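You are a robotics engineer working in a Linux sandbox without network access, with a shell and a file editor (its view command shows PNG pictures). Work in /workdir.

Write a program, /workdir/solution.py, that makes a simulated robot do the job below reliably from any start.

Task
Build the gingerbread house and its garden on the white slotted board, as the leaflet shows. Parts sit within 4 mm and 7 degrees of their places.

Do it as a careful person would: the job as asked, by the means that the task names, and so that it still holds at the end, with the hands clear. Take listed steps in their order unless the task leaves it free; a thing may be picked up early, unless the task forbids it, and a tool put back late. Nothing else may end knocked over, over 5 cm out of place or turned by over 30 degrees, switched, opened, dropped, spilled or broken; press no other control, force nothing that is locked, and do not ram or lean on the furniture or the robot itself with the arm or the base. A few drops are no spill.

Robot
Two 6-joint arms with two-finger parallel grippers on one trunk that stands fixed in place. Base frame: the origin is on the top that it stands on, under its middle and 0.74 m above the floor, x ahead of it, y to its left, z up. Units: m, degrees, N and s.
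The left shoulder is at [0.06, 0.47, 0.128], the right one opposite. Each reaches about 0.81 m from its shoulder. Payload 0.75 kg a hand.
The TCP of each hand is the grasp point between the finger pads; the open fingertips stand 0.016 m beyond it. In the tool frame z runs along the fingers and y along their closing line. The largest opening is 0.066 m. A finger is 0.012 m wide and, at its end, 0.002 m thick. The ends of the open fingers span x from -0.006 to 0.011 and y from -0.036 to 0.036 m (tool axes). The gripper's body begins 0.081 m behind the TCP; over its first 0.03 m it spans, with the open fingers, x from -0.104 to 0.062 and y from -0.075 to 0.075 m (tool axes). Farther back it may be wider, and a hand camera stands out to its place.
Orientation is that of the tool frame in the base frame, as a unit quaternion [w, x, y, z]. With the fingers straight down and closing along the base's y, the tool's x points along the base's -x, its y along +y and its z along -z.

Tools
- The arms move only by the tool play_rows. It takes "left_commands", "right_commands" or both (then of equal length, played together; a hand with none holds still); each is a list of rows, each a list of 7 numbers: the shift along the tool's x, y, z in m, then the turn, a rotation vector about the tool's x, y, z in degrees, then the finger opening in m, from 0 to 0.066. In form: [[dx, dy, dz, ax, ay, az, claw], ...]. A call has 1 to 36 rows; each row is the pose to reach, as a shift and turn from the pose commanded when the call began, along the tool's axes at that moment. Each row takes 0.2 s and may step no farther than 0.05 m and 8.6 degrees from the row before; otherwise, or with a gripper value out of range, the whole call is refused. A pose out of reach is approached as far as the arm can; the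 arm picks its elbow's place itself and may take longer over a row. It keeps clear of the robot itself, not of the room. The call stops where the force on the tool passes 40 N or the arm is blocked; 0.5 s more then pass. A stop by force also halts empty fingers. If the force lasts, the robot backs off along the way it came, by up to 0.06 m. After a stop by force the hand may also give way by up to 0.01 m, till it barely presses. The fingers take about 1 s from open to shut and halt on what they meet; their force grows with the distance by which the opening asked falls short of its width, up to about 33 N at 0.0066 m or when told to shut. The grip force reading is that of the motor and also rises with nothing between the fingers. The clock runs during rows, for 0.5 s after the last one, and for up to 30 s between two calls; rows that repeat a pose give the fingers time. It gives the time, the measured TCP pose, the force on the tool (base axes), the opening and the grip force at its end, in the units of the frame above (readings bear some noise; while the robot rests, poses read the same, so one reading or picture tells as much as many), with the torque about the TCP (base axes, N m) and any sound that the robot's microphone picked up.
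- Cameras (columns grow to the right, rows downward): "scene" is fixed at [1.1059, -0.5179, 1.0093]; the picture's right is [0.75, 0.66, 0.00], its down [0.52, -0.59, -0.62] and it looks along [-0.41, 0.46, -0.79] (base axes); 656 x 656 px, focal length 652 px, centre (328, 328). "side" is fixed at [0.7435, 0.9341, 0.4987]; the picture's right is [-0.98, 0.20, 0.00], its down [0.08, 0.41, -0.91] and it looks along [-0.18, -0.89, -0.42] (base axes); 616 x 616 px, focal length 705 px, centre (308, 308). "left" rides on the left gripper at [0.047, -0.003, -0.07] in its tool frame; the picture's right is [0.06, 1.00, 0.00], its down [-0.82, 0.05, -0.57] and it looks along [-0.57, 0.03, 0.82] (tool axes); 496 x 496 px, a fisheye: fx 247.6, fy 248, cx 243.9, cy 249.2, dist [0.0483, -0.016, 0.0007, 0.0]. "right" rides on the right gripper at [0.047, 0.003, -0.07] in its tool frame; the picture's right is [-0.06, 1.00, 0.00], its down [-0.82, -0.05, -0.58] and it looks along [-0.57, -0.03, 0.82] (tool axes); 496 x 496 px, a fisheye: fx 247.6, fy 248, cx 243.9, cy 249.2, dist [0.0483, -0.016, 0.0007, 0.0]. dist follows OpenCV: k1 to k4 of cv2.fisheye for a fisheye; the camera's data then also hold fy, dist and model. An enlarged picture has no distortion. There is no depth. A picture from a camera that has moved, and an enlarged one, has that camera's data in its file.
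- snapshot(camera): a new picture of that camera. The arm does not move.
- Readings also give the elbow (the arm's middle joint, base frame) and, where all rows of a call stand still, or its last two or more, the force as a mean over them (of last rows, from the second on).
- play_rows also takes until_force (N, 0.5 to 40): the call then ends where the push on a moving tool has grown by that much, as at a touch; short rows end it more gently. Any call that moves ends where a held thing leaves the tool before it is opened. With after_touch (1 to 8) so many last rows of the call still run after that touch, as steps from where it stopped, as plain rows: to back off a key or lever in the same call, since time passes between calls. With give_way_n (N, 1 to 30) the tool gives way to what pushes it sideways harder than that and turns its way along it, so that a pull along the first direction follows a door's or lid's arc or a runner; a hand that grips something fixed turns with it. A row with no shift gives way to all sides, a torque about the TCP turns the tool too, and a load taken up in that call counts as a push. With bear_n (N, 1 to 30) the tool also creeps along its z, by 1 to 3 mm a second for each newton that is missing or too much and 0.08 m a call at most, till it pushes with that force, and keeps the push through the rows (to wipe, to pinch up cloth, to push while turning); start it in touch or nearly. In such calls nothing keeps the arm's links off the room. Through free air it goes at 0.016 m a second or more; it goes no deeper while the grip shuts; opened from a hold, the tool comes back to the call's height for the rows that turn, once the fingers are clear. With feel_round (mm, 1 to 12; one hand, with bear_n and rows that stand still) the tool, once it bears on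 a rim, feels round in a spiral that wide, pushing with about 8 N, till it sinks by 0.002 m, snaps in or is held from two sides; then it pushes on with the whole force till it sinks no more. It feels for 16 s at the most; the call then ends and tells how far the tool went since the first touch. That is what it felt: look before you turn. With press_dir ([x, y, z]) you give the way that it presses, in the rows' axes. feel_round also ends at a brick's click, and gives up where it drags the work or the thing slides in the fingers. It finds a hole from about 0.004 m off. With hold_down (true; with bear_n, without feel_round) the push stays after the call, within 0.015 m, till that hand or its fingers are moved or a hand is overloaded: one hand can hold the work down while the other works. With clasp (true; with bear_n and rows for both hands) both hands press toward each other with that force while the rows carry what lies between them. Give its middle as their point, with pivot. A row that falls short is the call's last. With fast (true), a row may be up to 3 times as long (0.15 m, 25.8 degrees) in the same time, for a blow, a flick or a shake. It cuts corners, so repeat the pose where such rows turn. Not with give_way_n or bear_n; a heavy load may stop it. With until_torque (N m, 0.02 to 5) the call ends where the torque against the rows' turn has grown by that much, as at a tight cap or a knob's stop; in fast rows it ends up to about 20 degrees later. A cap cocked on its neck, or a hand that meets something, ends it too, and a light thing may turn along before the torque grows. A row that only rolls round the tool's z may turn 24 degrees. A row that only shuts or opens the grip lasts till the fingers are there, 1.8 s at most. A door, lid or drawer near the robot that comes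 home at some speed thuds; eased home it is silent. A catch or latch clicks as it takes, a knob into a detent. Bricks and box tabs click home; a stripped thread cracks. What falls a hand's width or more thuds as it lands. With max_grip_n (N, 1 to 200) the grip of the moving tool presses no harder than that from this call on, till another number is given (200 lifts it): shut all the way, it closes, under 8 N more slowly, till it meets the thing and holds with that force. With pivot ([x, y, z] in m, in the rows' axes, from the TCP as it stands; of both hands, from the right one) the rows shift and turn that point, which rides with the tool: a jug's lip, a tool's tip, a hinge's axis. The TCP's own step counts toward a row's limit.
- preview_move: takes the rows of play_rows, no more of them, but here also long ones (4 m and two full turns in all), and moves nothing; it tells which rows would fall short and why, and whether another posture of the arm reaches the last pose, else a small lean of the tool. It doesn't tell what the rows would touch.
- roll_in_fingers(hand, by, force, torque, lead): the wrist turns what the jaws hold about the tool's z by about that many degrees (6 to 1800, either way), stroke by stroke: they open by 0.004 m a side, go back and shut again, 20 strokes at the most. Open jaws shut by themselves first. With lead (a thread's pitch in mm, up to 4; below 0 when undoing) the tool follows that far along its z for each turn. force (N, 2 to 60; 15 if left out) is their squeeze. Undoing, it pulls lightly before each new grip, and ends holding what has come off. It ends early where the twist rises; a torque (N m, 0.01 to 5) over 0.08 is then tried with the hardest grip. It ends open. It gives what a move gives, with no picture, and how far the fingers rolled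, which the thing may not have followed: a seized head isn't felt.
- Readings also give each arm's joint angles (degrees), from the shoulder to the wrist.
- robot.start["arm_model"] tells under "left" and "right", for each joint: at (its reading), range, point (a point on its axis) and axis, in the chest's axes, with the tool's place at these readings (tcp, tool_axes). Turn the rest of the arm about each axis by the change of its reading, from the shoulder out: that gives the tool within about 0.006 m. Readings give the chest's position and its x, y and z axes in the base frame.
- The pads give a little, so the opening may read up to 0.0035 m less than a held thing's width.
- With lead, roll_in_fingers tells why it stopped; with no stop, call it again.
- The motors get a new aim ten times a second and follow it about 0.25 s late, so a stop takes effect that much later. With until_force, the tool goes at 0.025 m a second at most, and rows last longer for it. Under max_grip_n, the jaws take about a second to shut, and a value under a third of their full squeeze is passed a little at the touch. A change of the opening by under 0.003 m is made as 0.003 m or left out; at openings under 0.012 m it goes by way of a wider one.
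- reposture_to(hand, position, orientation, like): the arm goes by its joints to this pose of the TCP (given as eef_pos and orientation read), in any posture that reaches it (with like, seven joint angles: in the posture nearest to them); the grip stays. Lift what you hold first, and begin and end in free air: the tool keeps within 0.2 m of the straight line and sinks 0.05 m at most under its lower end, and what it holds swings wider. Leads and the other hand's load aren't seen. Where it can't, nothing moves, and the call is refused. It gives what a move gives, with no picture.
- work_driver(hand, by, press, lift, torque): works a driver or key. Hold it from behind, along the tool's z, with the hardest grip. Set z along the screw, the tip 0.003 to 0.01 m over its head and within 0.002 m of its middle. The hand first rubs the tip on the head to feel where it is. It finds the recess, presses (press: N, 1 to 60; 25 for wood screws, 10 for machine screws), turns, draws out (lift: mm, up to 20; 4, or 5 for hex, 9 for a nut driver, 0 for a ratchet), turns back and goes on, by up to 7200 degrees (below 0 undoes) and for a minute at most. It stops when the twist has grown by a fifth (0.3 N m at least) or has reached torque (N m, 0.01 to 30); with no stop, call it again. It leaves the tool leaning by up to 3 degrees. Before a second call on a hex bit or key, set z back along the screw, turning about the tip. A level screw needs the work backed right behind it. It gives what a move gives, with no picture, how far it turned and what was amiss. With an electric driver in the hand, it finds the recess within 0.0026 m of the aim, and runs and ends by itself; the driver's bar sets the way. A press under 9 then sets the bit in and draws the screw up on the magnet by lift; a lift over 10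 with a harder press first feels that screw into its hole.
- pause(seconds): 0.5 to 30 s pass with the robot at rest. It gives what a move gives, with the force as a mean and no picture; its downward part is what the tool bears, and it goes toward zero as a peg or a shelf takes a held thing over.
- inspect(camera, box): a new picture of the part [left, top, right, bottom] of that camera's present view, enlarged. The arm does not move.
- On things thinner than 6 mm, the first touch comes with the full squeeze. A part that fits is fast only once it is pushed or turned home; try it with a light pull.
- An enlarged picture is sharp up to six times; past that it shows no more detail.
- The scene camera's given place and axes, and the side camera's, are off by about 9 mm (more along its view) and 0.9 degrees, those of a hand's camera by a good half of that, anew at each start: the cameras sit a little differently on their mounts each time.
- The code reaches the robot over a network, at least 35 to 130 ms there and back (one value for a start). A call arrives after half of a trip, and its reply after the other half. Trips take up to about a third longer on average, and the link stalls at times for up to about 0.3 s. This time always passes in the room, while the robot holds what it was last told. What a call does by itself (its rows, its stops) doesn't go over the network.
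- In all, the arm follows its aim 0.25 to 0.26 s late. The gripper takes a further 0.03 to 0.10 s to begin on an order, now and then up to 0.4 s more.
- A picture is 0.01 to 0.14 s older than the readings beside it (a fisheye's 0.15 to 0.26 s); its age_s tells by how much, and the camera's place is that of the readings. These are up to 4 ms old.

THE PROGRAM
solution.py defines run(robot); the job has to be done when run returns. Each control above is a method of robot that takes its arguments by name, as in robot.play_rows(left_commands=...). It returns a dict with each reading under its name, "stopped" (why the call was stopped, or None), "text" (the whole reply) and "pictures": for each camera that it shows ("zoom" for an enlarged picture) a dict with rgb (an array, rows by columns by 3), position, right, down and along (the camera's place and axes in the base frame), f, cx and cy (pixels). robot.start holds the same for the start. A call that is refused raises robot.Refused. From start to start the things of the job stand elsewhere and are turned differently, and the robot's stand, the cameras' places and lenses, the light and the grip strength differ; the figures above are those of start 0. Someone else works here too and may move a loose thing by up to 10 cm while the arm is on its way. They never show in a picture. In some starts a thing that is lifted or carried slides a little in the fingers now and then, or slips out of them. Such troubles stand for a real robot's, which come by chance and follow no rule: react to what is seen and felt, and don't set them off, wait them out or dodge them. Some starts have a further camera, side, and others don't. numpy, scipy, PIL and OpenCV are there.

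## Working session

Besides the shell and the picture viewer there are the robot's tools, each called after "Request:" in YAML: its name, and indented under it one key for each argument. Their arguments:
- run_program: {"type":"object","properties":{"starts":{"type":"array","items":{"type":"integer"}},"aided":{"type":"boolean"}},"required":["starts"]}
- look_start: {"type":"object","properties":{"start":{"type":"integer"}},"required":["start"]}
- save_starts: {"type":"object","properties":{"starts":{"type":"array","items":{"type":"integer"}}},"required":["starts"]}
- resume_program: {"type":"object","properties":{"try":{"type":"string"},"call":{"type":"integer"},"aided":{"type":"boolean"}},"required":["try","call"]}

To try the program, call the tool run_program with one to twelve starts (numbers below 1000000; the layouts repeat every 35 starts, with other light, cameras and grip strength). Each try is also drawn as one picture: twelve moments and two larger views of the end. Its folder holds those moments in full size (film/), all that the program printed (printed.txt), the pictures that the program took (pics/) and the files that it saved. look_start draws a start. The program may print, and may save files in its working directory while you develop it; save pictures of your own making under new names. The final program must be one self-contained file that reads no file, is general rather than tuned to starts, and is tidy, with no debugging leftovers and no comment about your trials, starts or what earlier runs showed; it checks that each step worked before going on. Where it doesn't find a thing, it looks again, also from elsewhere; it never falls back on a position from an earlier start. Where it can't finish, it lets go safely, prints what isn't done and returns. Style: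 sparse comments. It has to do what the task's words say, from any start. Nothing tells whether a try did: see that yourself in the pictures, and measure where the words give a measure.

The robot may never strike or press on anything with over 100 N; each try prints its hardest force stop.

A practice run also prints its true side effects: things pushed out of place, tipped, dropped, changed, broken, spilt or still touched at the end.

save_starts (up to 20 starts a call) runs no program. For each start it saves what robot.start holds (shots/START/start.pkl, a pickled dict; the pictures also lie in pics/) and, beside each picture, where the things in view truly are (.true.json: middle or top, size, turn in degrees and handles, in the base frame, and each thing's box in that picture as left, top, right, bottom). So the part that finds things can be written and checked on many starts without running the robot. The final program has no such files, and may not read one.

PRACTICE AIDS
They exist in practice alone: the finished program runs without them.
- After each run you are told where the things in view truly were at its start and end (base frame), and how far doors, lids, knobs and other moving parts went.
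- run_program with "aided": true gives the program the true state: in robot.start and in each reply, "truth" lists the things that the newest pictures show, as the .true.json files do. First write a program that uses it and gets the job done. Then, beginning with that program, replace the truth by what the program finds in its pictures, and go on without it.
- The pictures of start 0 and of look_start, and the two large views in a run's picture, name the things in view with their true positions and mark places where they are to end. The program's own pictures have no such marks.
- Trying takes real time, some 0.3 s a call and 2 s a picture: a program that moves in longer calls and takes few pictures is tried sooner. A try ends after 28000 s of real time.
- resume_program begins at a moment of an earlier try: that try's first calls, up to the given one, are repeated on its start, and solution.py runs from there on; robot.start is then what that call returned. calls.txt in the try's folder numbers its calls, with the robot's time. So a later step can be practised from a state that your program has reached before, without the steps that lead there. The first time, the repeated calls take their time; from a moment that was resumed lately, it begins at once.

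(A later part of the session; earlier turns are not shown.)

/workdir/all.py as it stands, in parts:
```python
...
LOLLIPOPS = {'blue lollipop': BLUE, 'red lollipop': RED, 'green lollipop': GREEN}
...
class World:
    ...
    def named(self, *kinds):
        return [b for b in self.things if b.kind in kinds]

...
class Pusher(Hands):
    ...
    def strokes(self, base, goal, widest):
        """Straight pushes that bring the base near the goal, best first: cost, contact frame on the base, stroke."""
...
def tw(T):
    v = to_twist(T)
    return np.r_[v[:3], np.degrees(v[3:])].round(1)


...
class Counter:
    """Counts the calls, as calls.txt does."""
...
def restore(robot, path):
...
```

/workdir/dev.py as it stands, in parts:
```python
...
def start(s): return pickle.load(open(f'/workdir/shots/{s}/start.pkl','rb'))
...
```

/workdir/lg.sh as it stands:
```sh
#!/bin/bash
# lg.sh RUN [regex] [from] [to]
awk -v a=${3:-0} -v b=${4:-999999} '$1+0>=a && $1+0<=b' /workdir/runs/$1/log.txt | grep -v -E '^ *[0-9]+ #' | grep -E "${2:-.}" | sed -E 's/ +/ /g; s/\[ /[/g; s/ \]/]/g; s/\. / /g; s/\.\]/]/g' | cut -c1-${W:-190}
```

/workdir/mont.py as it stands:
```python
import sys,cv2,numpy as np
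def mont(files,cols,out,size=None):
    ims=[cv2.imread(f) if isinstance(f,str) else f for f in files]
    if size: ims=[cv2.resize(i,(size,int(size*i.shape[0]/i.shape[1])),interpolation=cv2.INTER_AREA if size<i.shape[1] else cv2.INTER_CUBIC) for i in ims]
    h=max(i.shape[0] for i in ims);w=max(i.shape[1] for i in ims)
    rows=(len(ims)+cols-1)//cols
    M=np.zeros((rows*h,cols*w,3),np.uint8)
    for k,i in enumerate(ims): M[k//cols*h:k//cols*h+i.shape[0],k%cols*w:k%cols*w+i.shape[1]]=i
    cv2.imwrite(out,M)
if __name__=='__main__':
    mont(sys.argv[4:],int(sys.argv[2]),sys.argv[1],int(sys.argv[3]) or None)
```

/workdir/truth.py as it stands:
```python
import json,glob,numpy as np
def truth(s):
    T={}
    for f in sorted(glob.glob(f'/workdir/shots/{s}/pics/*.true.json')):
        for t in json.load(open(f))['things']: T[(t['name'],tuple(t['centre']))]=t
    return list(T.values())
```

```bash
cd /workdir && W=190 ./lg.sh 024_start209 'PUSH (garden|house)|bench |^ *[0-9]+ base' | head; W=190 ./lg.sh 024_start207 'PUSH|bench |^ *[0-9]+ base' | sed -E 's/array//g' | cut -c1-150| head -34; W=190 ./lg.sh 024_start210 'PUSH board|at edge|pushed|base leaf' | sed -E 's/array//g' | cut -c1-150 | head -40
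```

```text
 147 bench right 3.32 [425 -190 0 0 0 90]
 156 bench left 3.30 [436.2 170 0 0 0 90]
 231 PUSH garden rack [461 351.1 0 0 0 -1.3] to [465 453 0 0 0 -0.4] 0.53 ('left', array([-0., -120]), array([-21.9, -0 , 178.7]), array([7.65, 101.72]))
 319 PUSH house rack [460.7 -277.2 -0 0 0 0] to [465 -493 0 0 0 0] 1.67 ('right', array([0., 140]), array([16.9, -13.9, -2.1]), array([0.16, -215.79]))
 169 bench right 2.66 [475 -250 0 0 0 180]
 182 bench left 4.42 [470 250 0 0 0 180]
 239 PUSH garden rack [513.1 275.7 0 0 0 0.3] to [465 498 0 0 0 0.1] 2.73 ('left', ([33., -120]), ([-0 , 26.6, 178]), ([-24.15, 111.13]))
 279 PUSH garden rack [487.1 385.6 -0 0 0 0.3] to [465 498 0 0 0 0.1] 1.10 ('left', ([22., -120]), ([11 , -11 , -89.5]), ([-24.38, 111.89]))
 392 PUSH house rack [526.1 -346 0 0 0 -9.9] to [465 -518 0 0 0 -3] 3.92 ('right', ([13.5, 140]), ([0 , -26.6, 178]), ([-76.99, -165.52]))
 421 PUSH board [526.3 -21.3 0 0 0 170.3] to [475 -250 0 0 0 180] 2.76 ('left', ([-0., -100]), ([14.1, -35.3, 83.1]), ([-31.67, -112.86]))
 449 PUSH board [510.4 -125.6 0 0 0 174.2] to [475 -250 0 0 0 180] 6.13 ('left', ([-0., -100]), ([31.3, -29.2, -8.4]), ([-9.86, -63.93]))
 470 PUSH board [503.6 -185.3 0 0 0 172.8] to [475 -250 0 0 0 180] 3.69 ('right', ([-0., -100]), ([39 , 0 , 175.7]), ([-36.65, -60.47]))
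1074 PUSH board [481.7 -236.7 0 -0 -0 -179.8] to [470 250 0 0 0 180] 3.49 ('right', ([0., 100]), ([10.2, -36 , -82.7]), ([-0.59, 162.29]))
1107 PUSH board [486.4 -86.6 0 0 0 178.5] to [470 250 0 0 0 180] 4.52 ('right', ([-13.5, 100]), ([35.2, -35.2, -84.9]), ([-4.32, 168.46]))
1144 PUSH board [479.6 69.4 0 -0 -0 -177.3] to [470 250 0 0 0 180] 9.96 ('right', ([0., 100]), ([-68.9, -0 , 166.3]), ([-4.48, 44.99]))
1173 PUSH board [477.7 103.7 0 -0 -0 -176.4] to [470 250 0 0 0 180] 7.88 ('left', ([67.5, 100]), ([-13.3, -13.3, -89.3]), ([-4.62, 73.1]))
1207 PUSH board [481.6 147 0 0 0 172.6] to [470 250 0 0 0 180] 9.18 ('left', ([-13.5, 100]), ([-14.1, -35.3, -83.1]), ([7.98, 103.3]))
1232 PUSH board [488.3 237.8 0 0 0 168.1] to [470 250 0 0 0 180] 7.29 ('left', ([-135., -70]), ([22.7, -4 , 90.7]), ([-20.5 , 14.85]))
1258 PUSH board [477.3 241.6 0 0 0 171.3] to [470 250 0 0 0 180] 4.92 ('left', ([-135., -70]), ([-9.4, 9.4, -89.6]), ([-14.51, 9.32]))
2405 PUSH board [469.8 244.5 0 0 0 173.5] to [526.3 -21.4 0 0 0 173.5] 2.92 ('left', ([27., -100]), ([-11 , -11 , 89.5]), ([27.02, -133.21]))
2432 PUSH board [496.6 125.4 -0 0 0 171.1] to [526.3 -21.4 0 0 0 173.5] 1.75 ('left', ([40.5, -100]), ([2.4, -24.1, 86.7]), ([23.77, -147.87]))
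2454 PUSH house rack [471 -507.8 0 0 0 -0.4] to [526.2 -345 0 0 0 -2.1] 1.48 ('right', ([-54., -140]), ([0., 0., 180]), ([54.37, 163.07]))
2475 PUSH garden rack [465.6 492.5 0 0 0 -0.5] to [513.1 276 0 0 0 -0.5] 1.13 ('left', ([-22., 120]), ([0., 0., 90]), ([22.14, -108.62]))
2494 PUSH garden rack [485.2 395.2 -0 0 0 -1.2] to [513.1 276 0 0 0 -0.5] 0.80 ('left', ([-33., 120]), ([0., 0., 90]), ([29.23, -118.9]))
2568 bench right 2.68 [475 -250 0 0 0 180]
2576 bench left 4.69 [470 250 0 0 0 180]
2576 PUSH garden rack [515.2 283.6 0 0 0 -0.5] to [465 498 0 0 0 -0.1] 1.28 ('left', ([33., -120]), ([-17., 0., 0]), ([-27.63, 106.57]))
2599 PUSH garden rack [490.2 385.2 0 0 0 -0.1] to [465 498 0 0 0 -0.1] 1.12 ('left', ([22., -120]), ([0., 0., 180]), ([-23.75, 113.07]))
2616 PUSH house rack [528.6 -350.6 0 0 0 -2.6] to [465 -518 0 0 0 -0.8] 1.61 ('right', ([40.5, 140]), ([17., 0., 0]), ([-63.07, -167.57]))
2638 PUSH board [530.1 -9.2 -0 0 0 173.5] to [470 250 0 0 0 180] 6.80 ('right', ([-27., 100]), ([22 , -46.7, -77.8]), ([5.43, 88.52]))
2659 PUSH board [529.1 63.3 0 -0 -0 -179.4] to [470 250 0 0 0 180] 9.17 ('right', ([27., 100]), ([35.2, -35.2, -84.9]), ([-2.58, 41.54]))
2678 PUSH board [530.9 92.2 0 0 0 178.2] to [470 250 0 0 0 180] inf []
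2679 PUSH board [530.9 92.2 0 0 0 178.2] to [451.7 120 0 0 0 180] inf []
2680 PUSH board [530.9 92.2 0 0 0 178.2] to [470 250 0 0 0 180] inf []
2718 PUSH board [530.8 92 0 0 0 178.3] to [526.3 -21.4 0 0 0 178.3] 1.46 ('left', ([-0., -100]), ([2.4, -24.1, 86.7]), ([-3.45, -113.4]))
2740 PUSH house rack [476.2 -511.2 0 0 0 0.2] to [526.2 -345 0 0 0 -2.1] 1.43 ('right', ([-40.5, -140]), ([0., 0., 180]), ([44.29, 167.74]))
2759 PUSH garden rack [467.9 498.3 0 0 0 -1.1] to [513.1 276 0 0 0 -1.1] 1.05 ('left', ([-22., 120]), ([0., 0., 90]), ([21.49, -111.38]))
2777 PUSH garden rack [486.4 395.9 0 0 0 -1.1] to [513.1 276 0 0 0 -1.1] 1.01 ('left', ([-33., 120]), ([0., 0., 90]), ([29.43, -119.26]))
 35 base leaflet 0.83 [314.5 -33.5 0 0 0 15]
 187 at edge 7.00 [-0.49 0.89 -1.46] [-0.5, 0.4, 2.1]
 198 pushed [-13.71 120.47] [-13.73 119.64 0.36] [8.1, -8.6, -2.2]
 221 at edge 7.00 [1.56 -0.25 0.52] [-14.2, -7.8, 0.6]
 229 pushed [-59.67 -169.35] [-62.35 -151.35 6.59] [8.1, 11.2, 1.7]
 242 at edge 7.00 [0.38 -0.69 0.34] [-11.9, -1.3, -0.3]
 246 pushed [-35.68 -21.2] [-33.31 -22.56 6.17] [17.0, 2.6, -1.0]
 252 PUSH board [559.8 54.5 0 0 0 -12] to [517.8 -170 0 0 0 0] 1.27 ('left', ([-13.5, 100]), ([-21.5, -26.1, 174.7]), ([-29.52, -110.32]))
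 269 at edge 7.00 [-1.67 -0.75 -0.34] [-9.0, 6.4, 0.3]
 275 pushed [-29.52 -110.32] [-20.93 -102.31 1.67] [-9.2, 16.0, -0.5]
 290 PUSH board [463.5 -74.7 0 0 0 -26.9] to [517.8 -170 0 0 0 0] 6.55 ('left', ([-94.5, 100]), ([13.3, -13.3, 89.3]), ([-16.23, -60.97]))
 303 at edge 7.00 [1.41 0.36 0.41] [-4.9, 5.5, 1.7]
 308 pushed [-16.23 -60.97] [-10.9 -58.6 3.63] [-6.1, 17.5, 3.7]
 314 PUSH board [467.3 -122.9 0 0 0 -18.7] to [517.8 -170 0 0 0 0] 10.68 ('right', ([-135., 0]), ([-9.4, 9.4, -89.6]), ([58.4 , -53.85]))
 332 at edge 7.00 [0.72 -1.62 0.73] [1.2, -0.5, 2.7]
 336 pushed [58.4 -53.85] [53.59 -49.67 0.33] [-11.5, -1.2, 0.5]
 342 PUSH board [525.2 -156.4 0 0 0 -13.1] to [517.8 -170 0 0 0 0] 6.85 ('left', ([-94.5, 100]), ([14.1, -35.3, 83.1]), ([-10.72, -14.19]))
 358 at edge 7.00 [0.12 -5.7 19.44] [-9.6, 11.5, 14.4]
 366 at edge 11.00 [6.27 5.87 7.74] [-12.4, 19.3, 10.3]
 374 at edge 5.00 [-0.42 -6.23 19.43] [-9.7, 13.5, 14.3]
 388 PUSH board [525.1 -156.6 0 0 0 -13] to [517.8 -170 0 0 0 0] 7.44 ('left', ([-94.5, 100]), ([14.1, -35.3, 83.1]), ([-9.82, -14.54]))
 403 at edge 7.00 [1.53 -5.5 18.73] [-10.6, 12.6, 14.5]
 410 at edge 11.00 [5.71 5.83 4.41] [-12.7, 20.7, 11.2]
 420 at edge 5.00 [-0.06 -6.49 19.17] [-9.7, 12.6, 15.0]
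 432 PUSH board [525.2 -156.7 0 0 0 -13] to [517.8 -170 0 0 0 0] 8.38 ('left', ([-94.5, 100]), ([25.1, -25.1, 87.4]), ([-9.79, -14.5]))
 443 at edge 7.00 [-3.96 0.2 6.61] [-17.1, 23.8, 10.0]
 449 at edge 11.00 [-0.05 -0.31 -0.7] [-6.7, 11.5, 0.4]
 454 pushed [-9.79 -14.5] [-6.18 -10.41 0.13] [-6.4, 21.5, 2.0]
 460 PUSH board [524.9 -168 0 0 0 -8.2] to [517.8 -170 0 0 0 0] 5.99 ('left', ([-94.5, 100]), ([14.1, -35.3, 83.1]), ([-9.2 , -14.59]))
 468 at edge 7.00 [-0.95 1.26 7.43] [-15.6, 22.9, 11.6]
 474 at edge 11.00 [-0.57 0.18 -2] [-6.4, 9.6, 1.1]
 479 pushed [-9.2 -14.59] [-5.88 -13.03 -0.15] [-2.2, 11.9, 4.1]
 486 PUSH board [527 -181.3 -0 0 0 -3.3] to [517.8 -170 0 0 0 0] 5.45 ('right', ([135., -10]), ([37.8, 25.5, 170.3]), ([-13.33, 6.88]))
 502 at edge 7.00 [0.19 -0.79 0.34] [-12.9, -5.2, 0.9]
 505 pushed [-13.33 6.88] [-9.25 2.47 3.95] [18.3, 2.7, 0.1]
1035 PUSH board [521.4 -181 0 0 0 -3.2] to [479.9 230 0 0 0 0] 9.68 ('right', ([13.5, -100]), ([11 , -11 , -89.5]), ([-10.1 , 206.32]))
1046 at edge 2 [0.21 -1.78 5.07] [-2.2, -2.3, 11.3]
1055 at edge 6 [1.02 -2.53 4.91] [1.9, -1.7, 11.9]
1061 at edge 0 [0.17 -2.31 4.88] [-3.3, -2.2, 10.5]
1073 PUSH board [521.8 -181.1 0 0 0 -3.3] to [479.9 230 0 0 0 0] 10.03 ('right', ([13.5, -100]), ([11 , -11 , -89.5]), ([-9.88, 206.39]))
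```

```bash
cd /workdir && cat src/c_find.py | head -150
```

```text
# ---------------------------------------------------------------- finding things anywhere

BASES = ('board', 'house rack', 'garden rack')
REGION = np.array([(130, -700), (790, 720)])


def rests(kind):
    """The attitudes in which a thing may be found."""
    if kind in TAB:
        return [np.eye(4), turn(0, rad(90))]
    if kind in LOLLIPOPS:
        return [turn(1, rad(a)) for a in (0, 25, 45, 60, 72, 81, 90, 100, 115, 135)]
    if kind == 'chimney':
        return [np.eye(4), turn(0, rad(90)), turn(1, rad(90)), turn(0, np.pi)]
    return [np.eye(4), turn(0, rad(140)), turn(1, rad(160))] if kind == 'roof' else [np.eye(4)]


def gaps(shape, poses, others):
    """Clearance between a shape at each of these poses and the other bodies or the table."""
    p = apply(poses, shape.cloud[::1 + len(shape.cloud) // 60])
    least = apply(poses, shape.corners)[..., 2].min(1)
    centres = apply(poses, shape.centre[None])[:, 0]
    for other in others:
        near = other.distance(centres) < shape.radius + 5
        if near.any():
            least[near] = np.minimum(least[near], other.distance(p[near]).min(1))
    return least


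class Evidence:
    """For each colour, where a picture shows it although no known thing accounts for it."""

    def __init__(self, view, known):
        self.view, self.maps = view, {}
        size = tuple(view.size[::-1])
        self.taken, self.covered = np.zeros((len(COLOURS),) + size, np.uint8), view.shaded.copy()
        for body in known:
            for points, colour in body.shape.pieces:
                flat = body.kind in BASES + ('leaflet',)
                u = view.project(apply(body.T, body.shape.cloud if flat and len(body.shape.pieces) == 1 else points))
                hull = cv2.convexHull(np.clip(u, -9000, 9000).round().astype(np.int32))
                for image in (list(self.taken) if body.kind == 'leaflet' else [self.taken[colour]]) + [self.covered] * (not flat):
                    cv2.fillConvexPoly(image, hull, 1)
                    cv2.polylines(image, [hull], True, 1, 3)
        self.taken[[RED, PINK]] = self.taken[RED] | self.taken[PINK]

    def map(self, colour):
        if colour not in self.maps:
            like = self.view.colour(colour)
            self.maps[colour] = like * (1 - self.taken[colour]) * (1 - .5 * self.covered) - .6 * (1 - like) * (1 - self.covered)
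        return self.maps[colour]

    def peaks(self, colour, radius, count):
        """Pixels at the middle of the strongest blobs of about this size (mm) over the table."""
        view = self.view
        u = np.stack(np.meshgrid(*[np.arange(0, n, 2.) for n in view.size]), -1)
        p = view.on_plane(u, 20)
        size = radius * view.f[0] / 2 / norm(p - view.camera.T[:3, 3], axis=-1)
        valid = view.inside(u, 1) & np.all((p[..., :2] > REGION[0]) & (p[..., :2] < REGION[1]), -1)
        level = np.clip(np.round(np.log2(size * .6) * 2), 0, 9)
        small, value = np.maximum(self.map(colour), 0)[::2, ::2] * valid, np.zeros(valid.shape)
        for k in np.unique(level[valid]):
            value[valid & (level == k)] = cv2.GaussianBlur(small, (0, 0), 2 ** (k / 2))[valid & (level == k)]
        found = []
        while len(found) < count and value.max() > .1:
            i = np.unravel_index(value.argmax(), value.shape)
            found.append(u[i])
            value[norm(u - u[i], axis=-1) < 2.4 * size[i]] = 0
        return found

    def score(self, poses, skin):
        """The area of the right colour, less that of a wrong one, and the area in view."""
        p = apply(poses, skin[:, :3])
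        normal = skin[:, 3:6] @ np.swapaxes(poses[:, :3, :3], 1, 2)
        u = self.view.project(p)
        area = np.maximum(np.sum(normal * unit(self.view.camera.T[:3, 3] - p), -1), 0) * skin[:, 7] * self.view.inside(u, 1)
        total = 0
        for colour in np.unique(skin[:, 6]).astype(int):
            i = skin[:, 6] == colour
            total = total + np.sum(area[:, i] * lookup(self.map(colour), u[:, i]), 1)
        return np.array([total, area.sum(1)])


def colour_match(body, views, known):
    score, area = sum(Evidence(view, known).score(body.T[None], body.shape.skin(700)) for view in views)
    return score[0] / (area[0] + 1)


def propose(kind, views, known, count=3):
    """Poses in which a thing of this kind would explain the pictures, best first, each with its quality."""
    shape, rng = SHAPES[kind], np.random.default_rng(0)
    large = kind in BASES + ('leaflet',)
    evidence = [Evidence(view, known) for view in views]
    middle = shape.ball[0] if shape.ball else shape.centre
    key, radius = shape.ball[:0:-1] if shape.ball else (shape.pieces[0][1], shape.radius * .5)
    skins = [shape.skin(n) for n in (120, 700)]
    for k, T in RACK_SEATS.get(kind, ()):
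        if k in TAB:
            skins = [np.vstack([s, np.c_[apply(T, t[:, :3]), t[:, 3:6] @ T[:3, :3].T, t[:, 6:]]])
                     for s, t in zip(skins, (SHAPES[k].skin(14), SHAPES[k].skin(50)))]
    solid = [b for b in known if b.kind in SHAPES]

    def merit(poses, skin, lawful=True):
        score, area = sum(e.score(poses, skin) for e in evidence)
        if lawful and not large:
            score = score - area * np.minimum(.04 * np.maximum(np.abs(gaps(shape, poses, solid)) - 1.5, 0), .6)
        return score, score / (area + 1)

    attitudes = np.array([turn(2, a) @ R for R in rests(kind) for a in rad(np.arange(0, 360, 12))])
    offsets = apply(attitudes, middle[None])[:, 0]
    heights = offsets[:, 2] - apply(attitudes, shape.corners)[..., 2].min(1)
    levels, stray = ([0, 5, 14, 20, 28], 0) if shape.ball else ([0] * 60, .45) if large else ([0, 14, 20] * 5, .4)
    seeds, spots = [], []
    for e in evidence:
        for u in e.peaks(key, radius, 3):
            spot = e.view.on_plane(u, 20)
            if any(norm(spot - s) < .6 * radius for s in spots):
                continue
            spots.append(spot)
            poses = np.tile(attitudes, (len(levels), 1, 1))
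            z = np.add.outer(levels, heights).reshape(-1, 1)
            poses[:, :3, 3] = e.view.on_plane(u[None], z) - np.tile(offsets, (len(levels), 1))
            poses[:, :2, 3] += rng.standard_normal((len(poses), 2)) * radius * stray
            poses = poses[np.argsort(-merit(poses, skins[0], False)[0])[:120]]
            score = merit(poses, skins[1])[0]
            for _ in range(4 if large else 2):
                seeds.append((score.max(), poses[score.argmax()]))
                score[np.sum(poses[:, :3, :3] * seeds[-1][1][:3, :3], (1, 2)) > 2.6] = -np.inf
    found = []
    for _, T in sorted(seeds, key=lambda s: -s[0])[:2 * count + 2]:
        width = np.array([radius * .2, radius * .2, 3 * (not large), .1 * (not large), .1 * (not large), .15])
        for k in range(7):
            v = rng.standard_normal((50, 6)) * width * .68 ** k
            v[0] = 0
            c = apply(T, middle)
            moves = np.tile(np.eye(4), (len(v), 1, 1))
            moves[:, :3, :3] = Rotation.from_rotvec(v[:, 3:]).as_matrix()
            moves[:, :3, 3] = c + v[:, :3] - moves[:, :3, :3] @ c
            score, quality = merit(moves @ T, skins[1])
            T = moves[score.argmax()] @ T
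        found.append((score.max(), quality[score.argmax()], T))
    return [(T, quality) for _, quality, T in sorted(found, key=lambda f: -f[0])[:count]]
```

```bash
cd /workdir && cat > t48.py <<'E'
from dev import *
class Fake:
    class Refused(Exception): pass
    def __init__(s,n): s.start=start(n)
job=restore(Counter(Fake(0)),'runs/024_start209/cp_bench_left.pkl'); job.setbacks=0
for b in job.things:
    if b.parent is None or b.kind in LOLLIPOPS: print(b.kind,tw(b.T),b.parent and b.parent.kind)
b=job.named('board')[0]; goal=job.benches[job.arms['left']]
print([(round(c,1),f[:2,3],s) for c,f,s in job.strokes(b,goal,24)]); print([(round(c,1),f[:2,3],s) for c,f,s in job.strokes(b,goal,3)])
E
python3 t48.py; W=200 ./lg.sh 024_start209 'observe|pushed|track' 228 262;  W=220 ./lg.sh 024_start210 'observe|pushed|track|base' 20 375; cat show.py
```

```text
garden rack [460.9 353.7   0.    0.    0.   -1.2] None
house rack [ 464.8 -485.5    0.     0.     0.     1.6] None
board [442.7  67.    0.    0.    0.   92.7] None
leaflet [284.1  40.9   0.    0.    0.    2.1] None
blue lollipop [436.  352.9   5.1  -2.6  -0.1  88.9] garden rack
red lollipop [259.2 520.1   3.3   0.5  81.4  -0.4] None
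green lollipop [350.6 335.3  19.5 -93.8  69.6  88.5] None
[]
[]
 231 observe hs share 0.86 887 | red lollipop 0.87/154 [-0.3 -0.1 -0.2 0.2 1 0.1] rec 11
 243 observe h share 0.95 456 rec 12
 255 pushed [7.65 101.72] [9.64 105.24 4.93] [4.2, -5.8, -0.1]
 261 track garden rack 0.42 0.41 [-3.5 -22.1 0 0 0 -1.6]
 23 base garden rack 0.93 [499.1 357.2 0 0 0 -11.6]
 27 base house rack 0.84 [562.2 -278.6 0 0 0 4.6]
 30 base board 0.93 [563.8 47.4 0 0 0 -12]
 31 observe s share 0.91 1120 | house rack 0.76/239 [-0.5 3 0 0 0 0.1] | board 0.94/393 [-2.3 2.4 0 0 0 0.2] | camera 0.00/0 [-0.9 7.7 10.4 0.2 0.1 -0.2] rec 1
 35 base leaflet 0.83 [314.5 -33.5 0 0 0 15]
 45 observe ssss share 0.94 5737 rec 2
 49 observe h share 0.95 817 | tool 0.00/0 [-7.7 -4.4 2.4 3.5 0.2 -0.1] rec 3
 53 observe h share 0.78 948 | tool 0.00/0 [-2.2 -0.9 3.2 -0.9 0.8 0.3] rec 4
 115 observe h share 0.90 782 | tool 0.00/0 [-7.6 -3.1 -1.1 2.1 -1.2 3.6] rec 6
 124 observe h share 0.85 564 | tool 0.00/0 [-1 -2.6 2.1 -0.8 -0 0.3] rec 7
 182 observe h share 0.93 481 rec 9
 198 pushed [-13.71 120.47] [-13.73 119.64 0.36] [8.1, -8.6, -2.2]
 206 observe hs share 0.88 1494 | garden rack 0.70/239 [7.8 -1.5 0 0 0 -0.4] rec 10
 218 observe h share 0.97 398 | tool 0.00/0 [2.4 -2 0.1 0.4 -0 0] rec 11
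 229 pushed [-59.67 -169.35] [-62.35 -151.35 6.59] [8.1, 11.2, 1.7]
 234 observe hs share 0.90 1506 | house rack 0.96/245 [22.2 5.5 0 0 0 1.3] rec 12
 240 observe h share 0.85 278 | tool 0.00/0 [4.1 -1.2 -0.3 -0 0.3 -0] rec 13
 246 pushed [-35.68 -21.2] [-33.31 -22.56 6.17] [17.0, 2.6, -1.0]
 252 observe hs share 0.86 1388 | house rack 0.79/193 [4.6 1.4 0 0 0 0.4] rec 14
 265 observe h share 0.70 312 ground 0.70 wider 20 1 3 | tool 0.00/0 [-48.6 1.5 -14 0.7 -1 -0.1] rec 15
 275 pushed [-29.52 -110.32] [-20.93 -102.31 1.67] [-9.2, 16.0, -0.5]
 281 track board 0.12 0.94 [-76.6 -38.4 0 0 0 -18.3]
 282 observe hs share 0.70 1565 ground 0.85 wider 1 1 3 | board 0.32/740 [0 -0 0 0 0 0] | tool 0.00/0 [0.1 -1.5 3.6 0 0 0.2] rec 16
 288 track board 0.22 0.93 [0 0 0 0 0 -0]
 289 observe hs share 0.70 1563 ground 0.85 wider 1 1 3 | board 0.32/738 [-0.1 0 0 0 0 0] rec 17
 300 observe h share 0.93 179 | board 0.95/174 [-5.5 8.9 0 0 0 0] | tool 0.00/0 [5.1 2.7 3.3 0.1 0.7 -0.1] rec 18
 308 pushed [-16.23 -60.97] [-10.9 -58.6 3.63] [-6.1, 17.5, 3.7]
 314 observe hs share 0.79 1550 | board 0.61/693 [2.3 -4.8 0 0 0 1.5] | tool 0.00/0 [-3.3 -0 0.8 0.1 0.1 -0] rec 19
 329 observe h share 0.98 185 | tool 0.00/0 [-3.1 -0.6 2 -0.2 -0.2 0.1] rec 20
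 336 pushed [58.4 -53.85] [53.59 -49.67 0.33] [-11.5, -1.2, 0.5]
 341 observe hs share 0.89 1492 | board 0.94/652 [-0.2 -1 0 0 0 -1.9] rec 21
 354 observe h share 0.64 403 | tool 0.00/0 [-4.1 -2.4 -1.6 0.2 -0.2 -0.2] rec 22
 361 observe h share 0.61 355 rec 23
 369 observe h share 0.64 392 rec 24
# show.py RUN size N[:view] ... : overlays of recorded fits
from dev import *
ims=[]; size=int(sys.argv[2])
for a in sys.argv[3:]:
    raw=a.endswith('r'); a=a.rstrip('r'); run=sys.argv[1]
    if '/' in a: run,a=a.split('/')
    V,B,A,d=rec(run,int(a.split(':')[0]))
    for v in (V if ':' not in a else [V[int(a.split(':')[1])]]):
        im=draw(v,[] if raw else B+[],B+(A if not v.shade else []),sp=5); cv2.putText(im,a,(8,40),0,1.3,(0,255,255),3); ims.append(im)
mont(ims,min(len(ims),1980//size),'v/a.png',size)
```

```bash
cd /workdir && W=200 ./lg.sh 024_start209 'observe|pushed|track|edge' 240 330; python3 show.py 024_start210 640 14:1 15 16:1 024_start209/12 024_start209/13:0 024_start209/13:1
```

```text
 243 observe h share 0.95 456 rec 12
 246 at edge 7.00 [0.03 0.36 0.04] [0.4, -0.6, 1.8]
 255 pushed [7.65 101.72] [9.64 105.24 4.93] [4.2, -5.8, -0.1]
 261 track garden rack 0.42 0.41 [-3.5 -22.1 0 0 0 -1.6]
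 263 observe hs share 0.73 1615 ground 0.94 wider 1 1 3 | garden rack 0.35/348 [-3.2 -21.7 0 0 0 -1.8] rec 13
 268 track garden rack 0.42 0.46 [-0.5 -0.8 0 0 0 0.4]
 270 observe hs share 0.73 1612 ground 0.93 wider 1 1 3 | garden rack 0.36/349 [-0.5 -0.1 0 0 0 0.1] rec 14
 275 observe h share 0.61 1122 rec 15
 279 observe h share 0.55 758 rec 16
 291 observe h share 0.93 269 | tool 0.00/0 [-1.7 1.4 1.1 -0.1 0 -0.2] | roof 0.89/165 [0 -0.2 0.4 -0.2 0.4 -0.2] rec 18
 306 observe hs share 0.89 594 | tool 0.00/0 [1.9 0.9 -3.2 -0.2 -0 -0.2] | roof 0.77/328 [-0.1 -2.3 -2.6 0 -0 0.4] rec 19
 319 observe hs share 0.88 787 | roof 0.67/364 [-2 0.2 0.5 -0.1 -0.2 -0.2] rec 20
 325 observe h share 0.97 427 | tool 0.00/0 [-0.8 4.2 0.9 0.2 -0.3 0.1] rec 21
 328 at edge 5.58 [-1.07 0.47 -1.57] [2.1, 2.5, 2.2]
```

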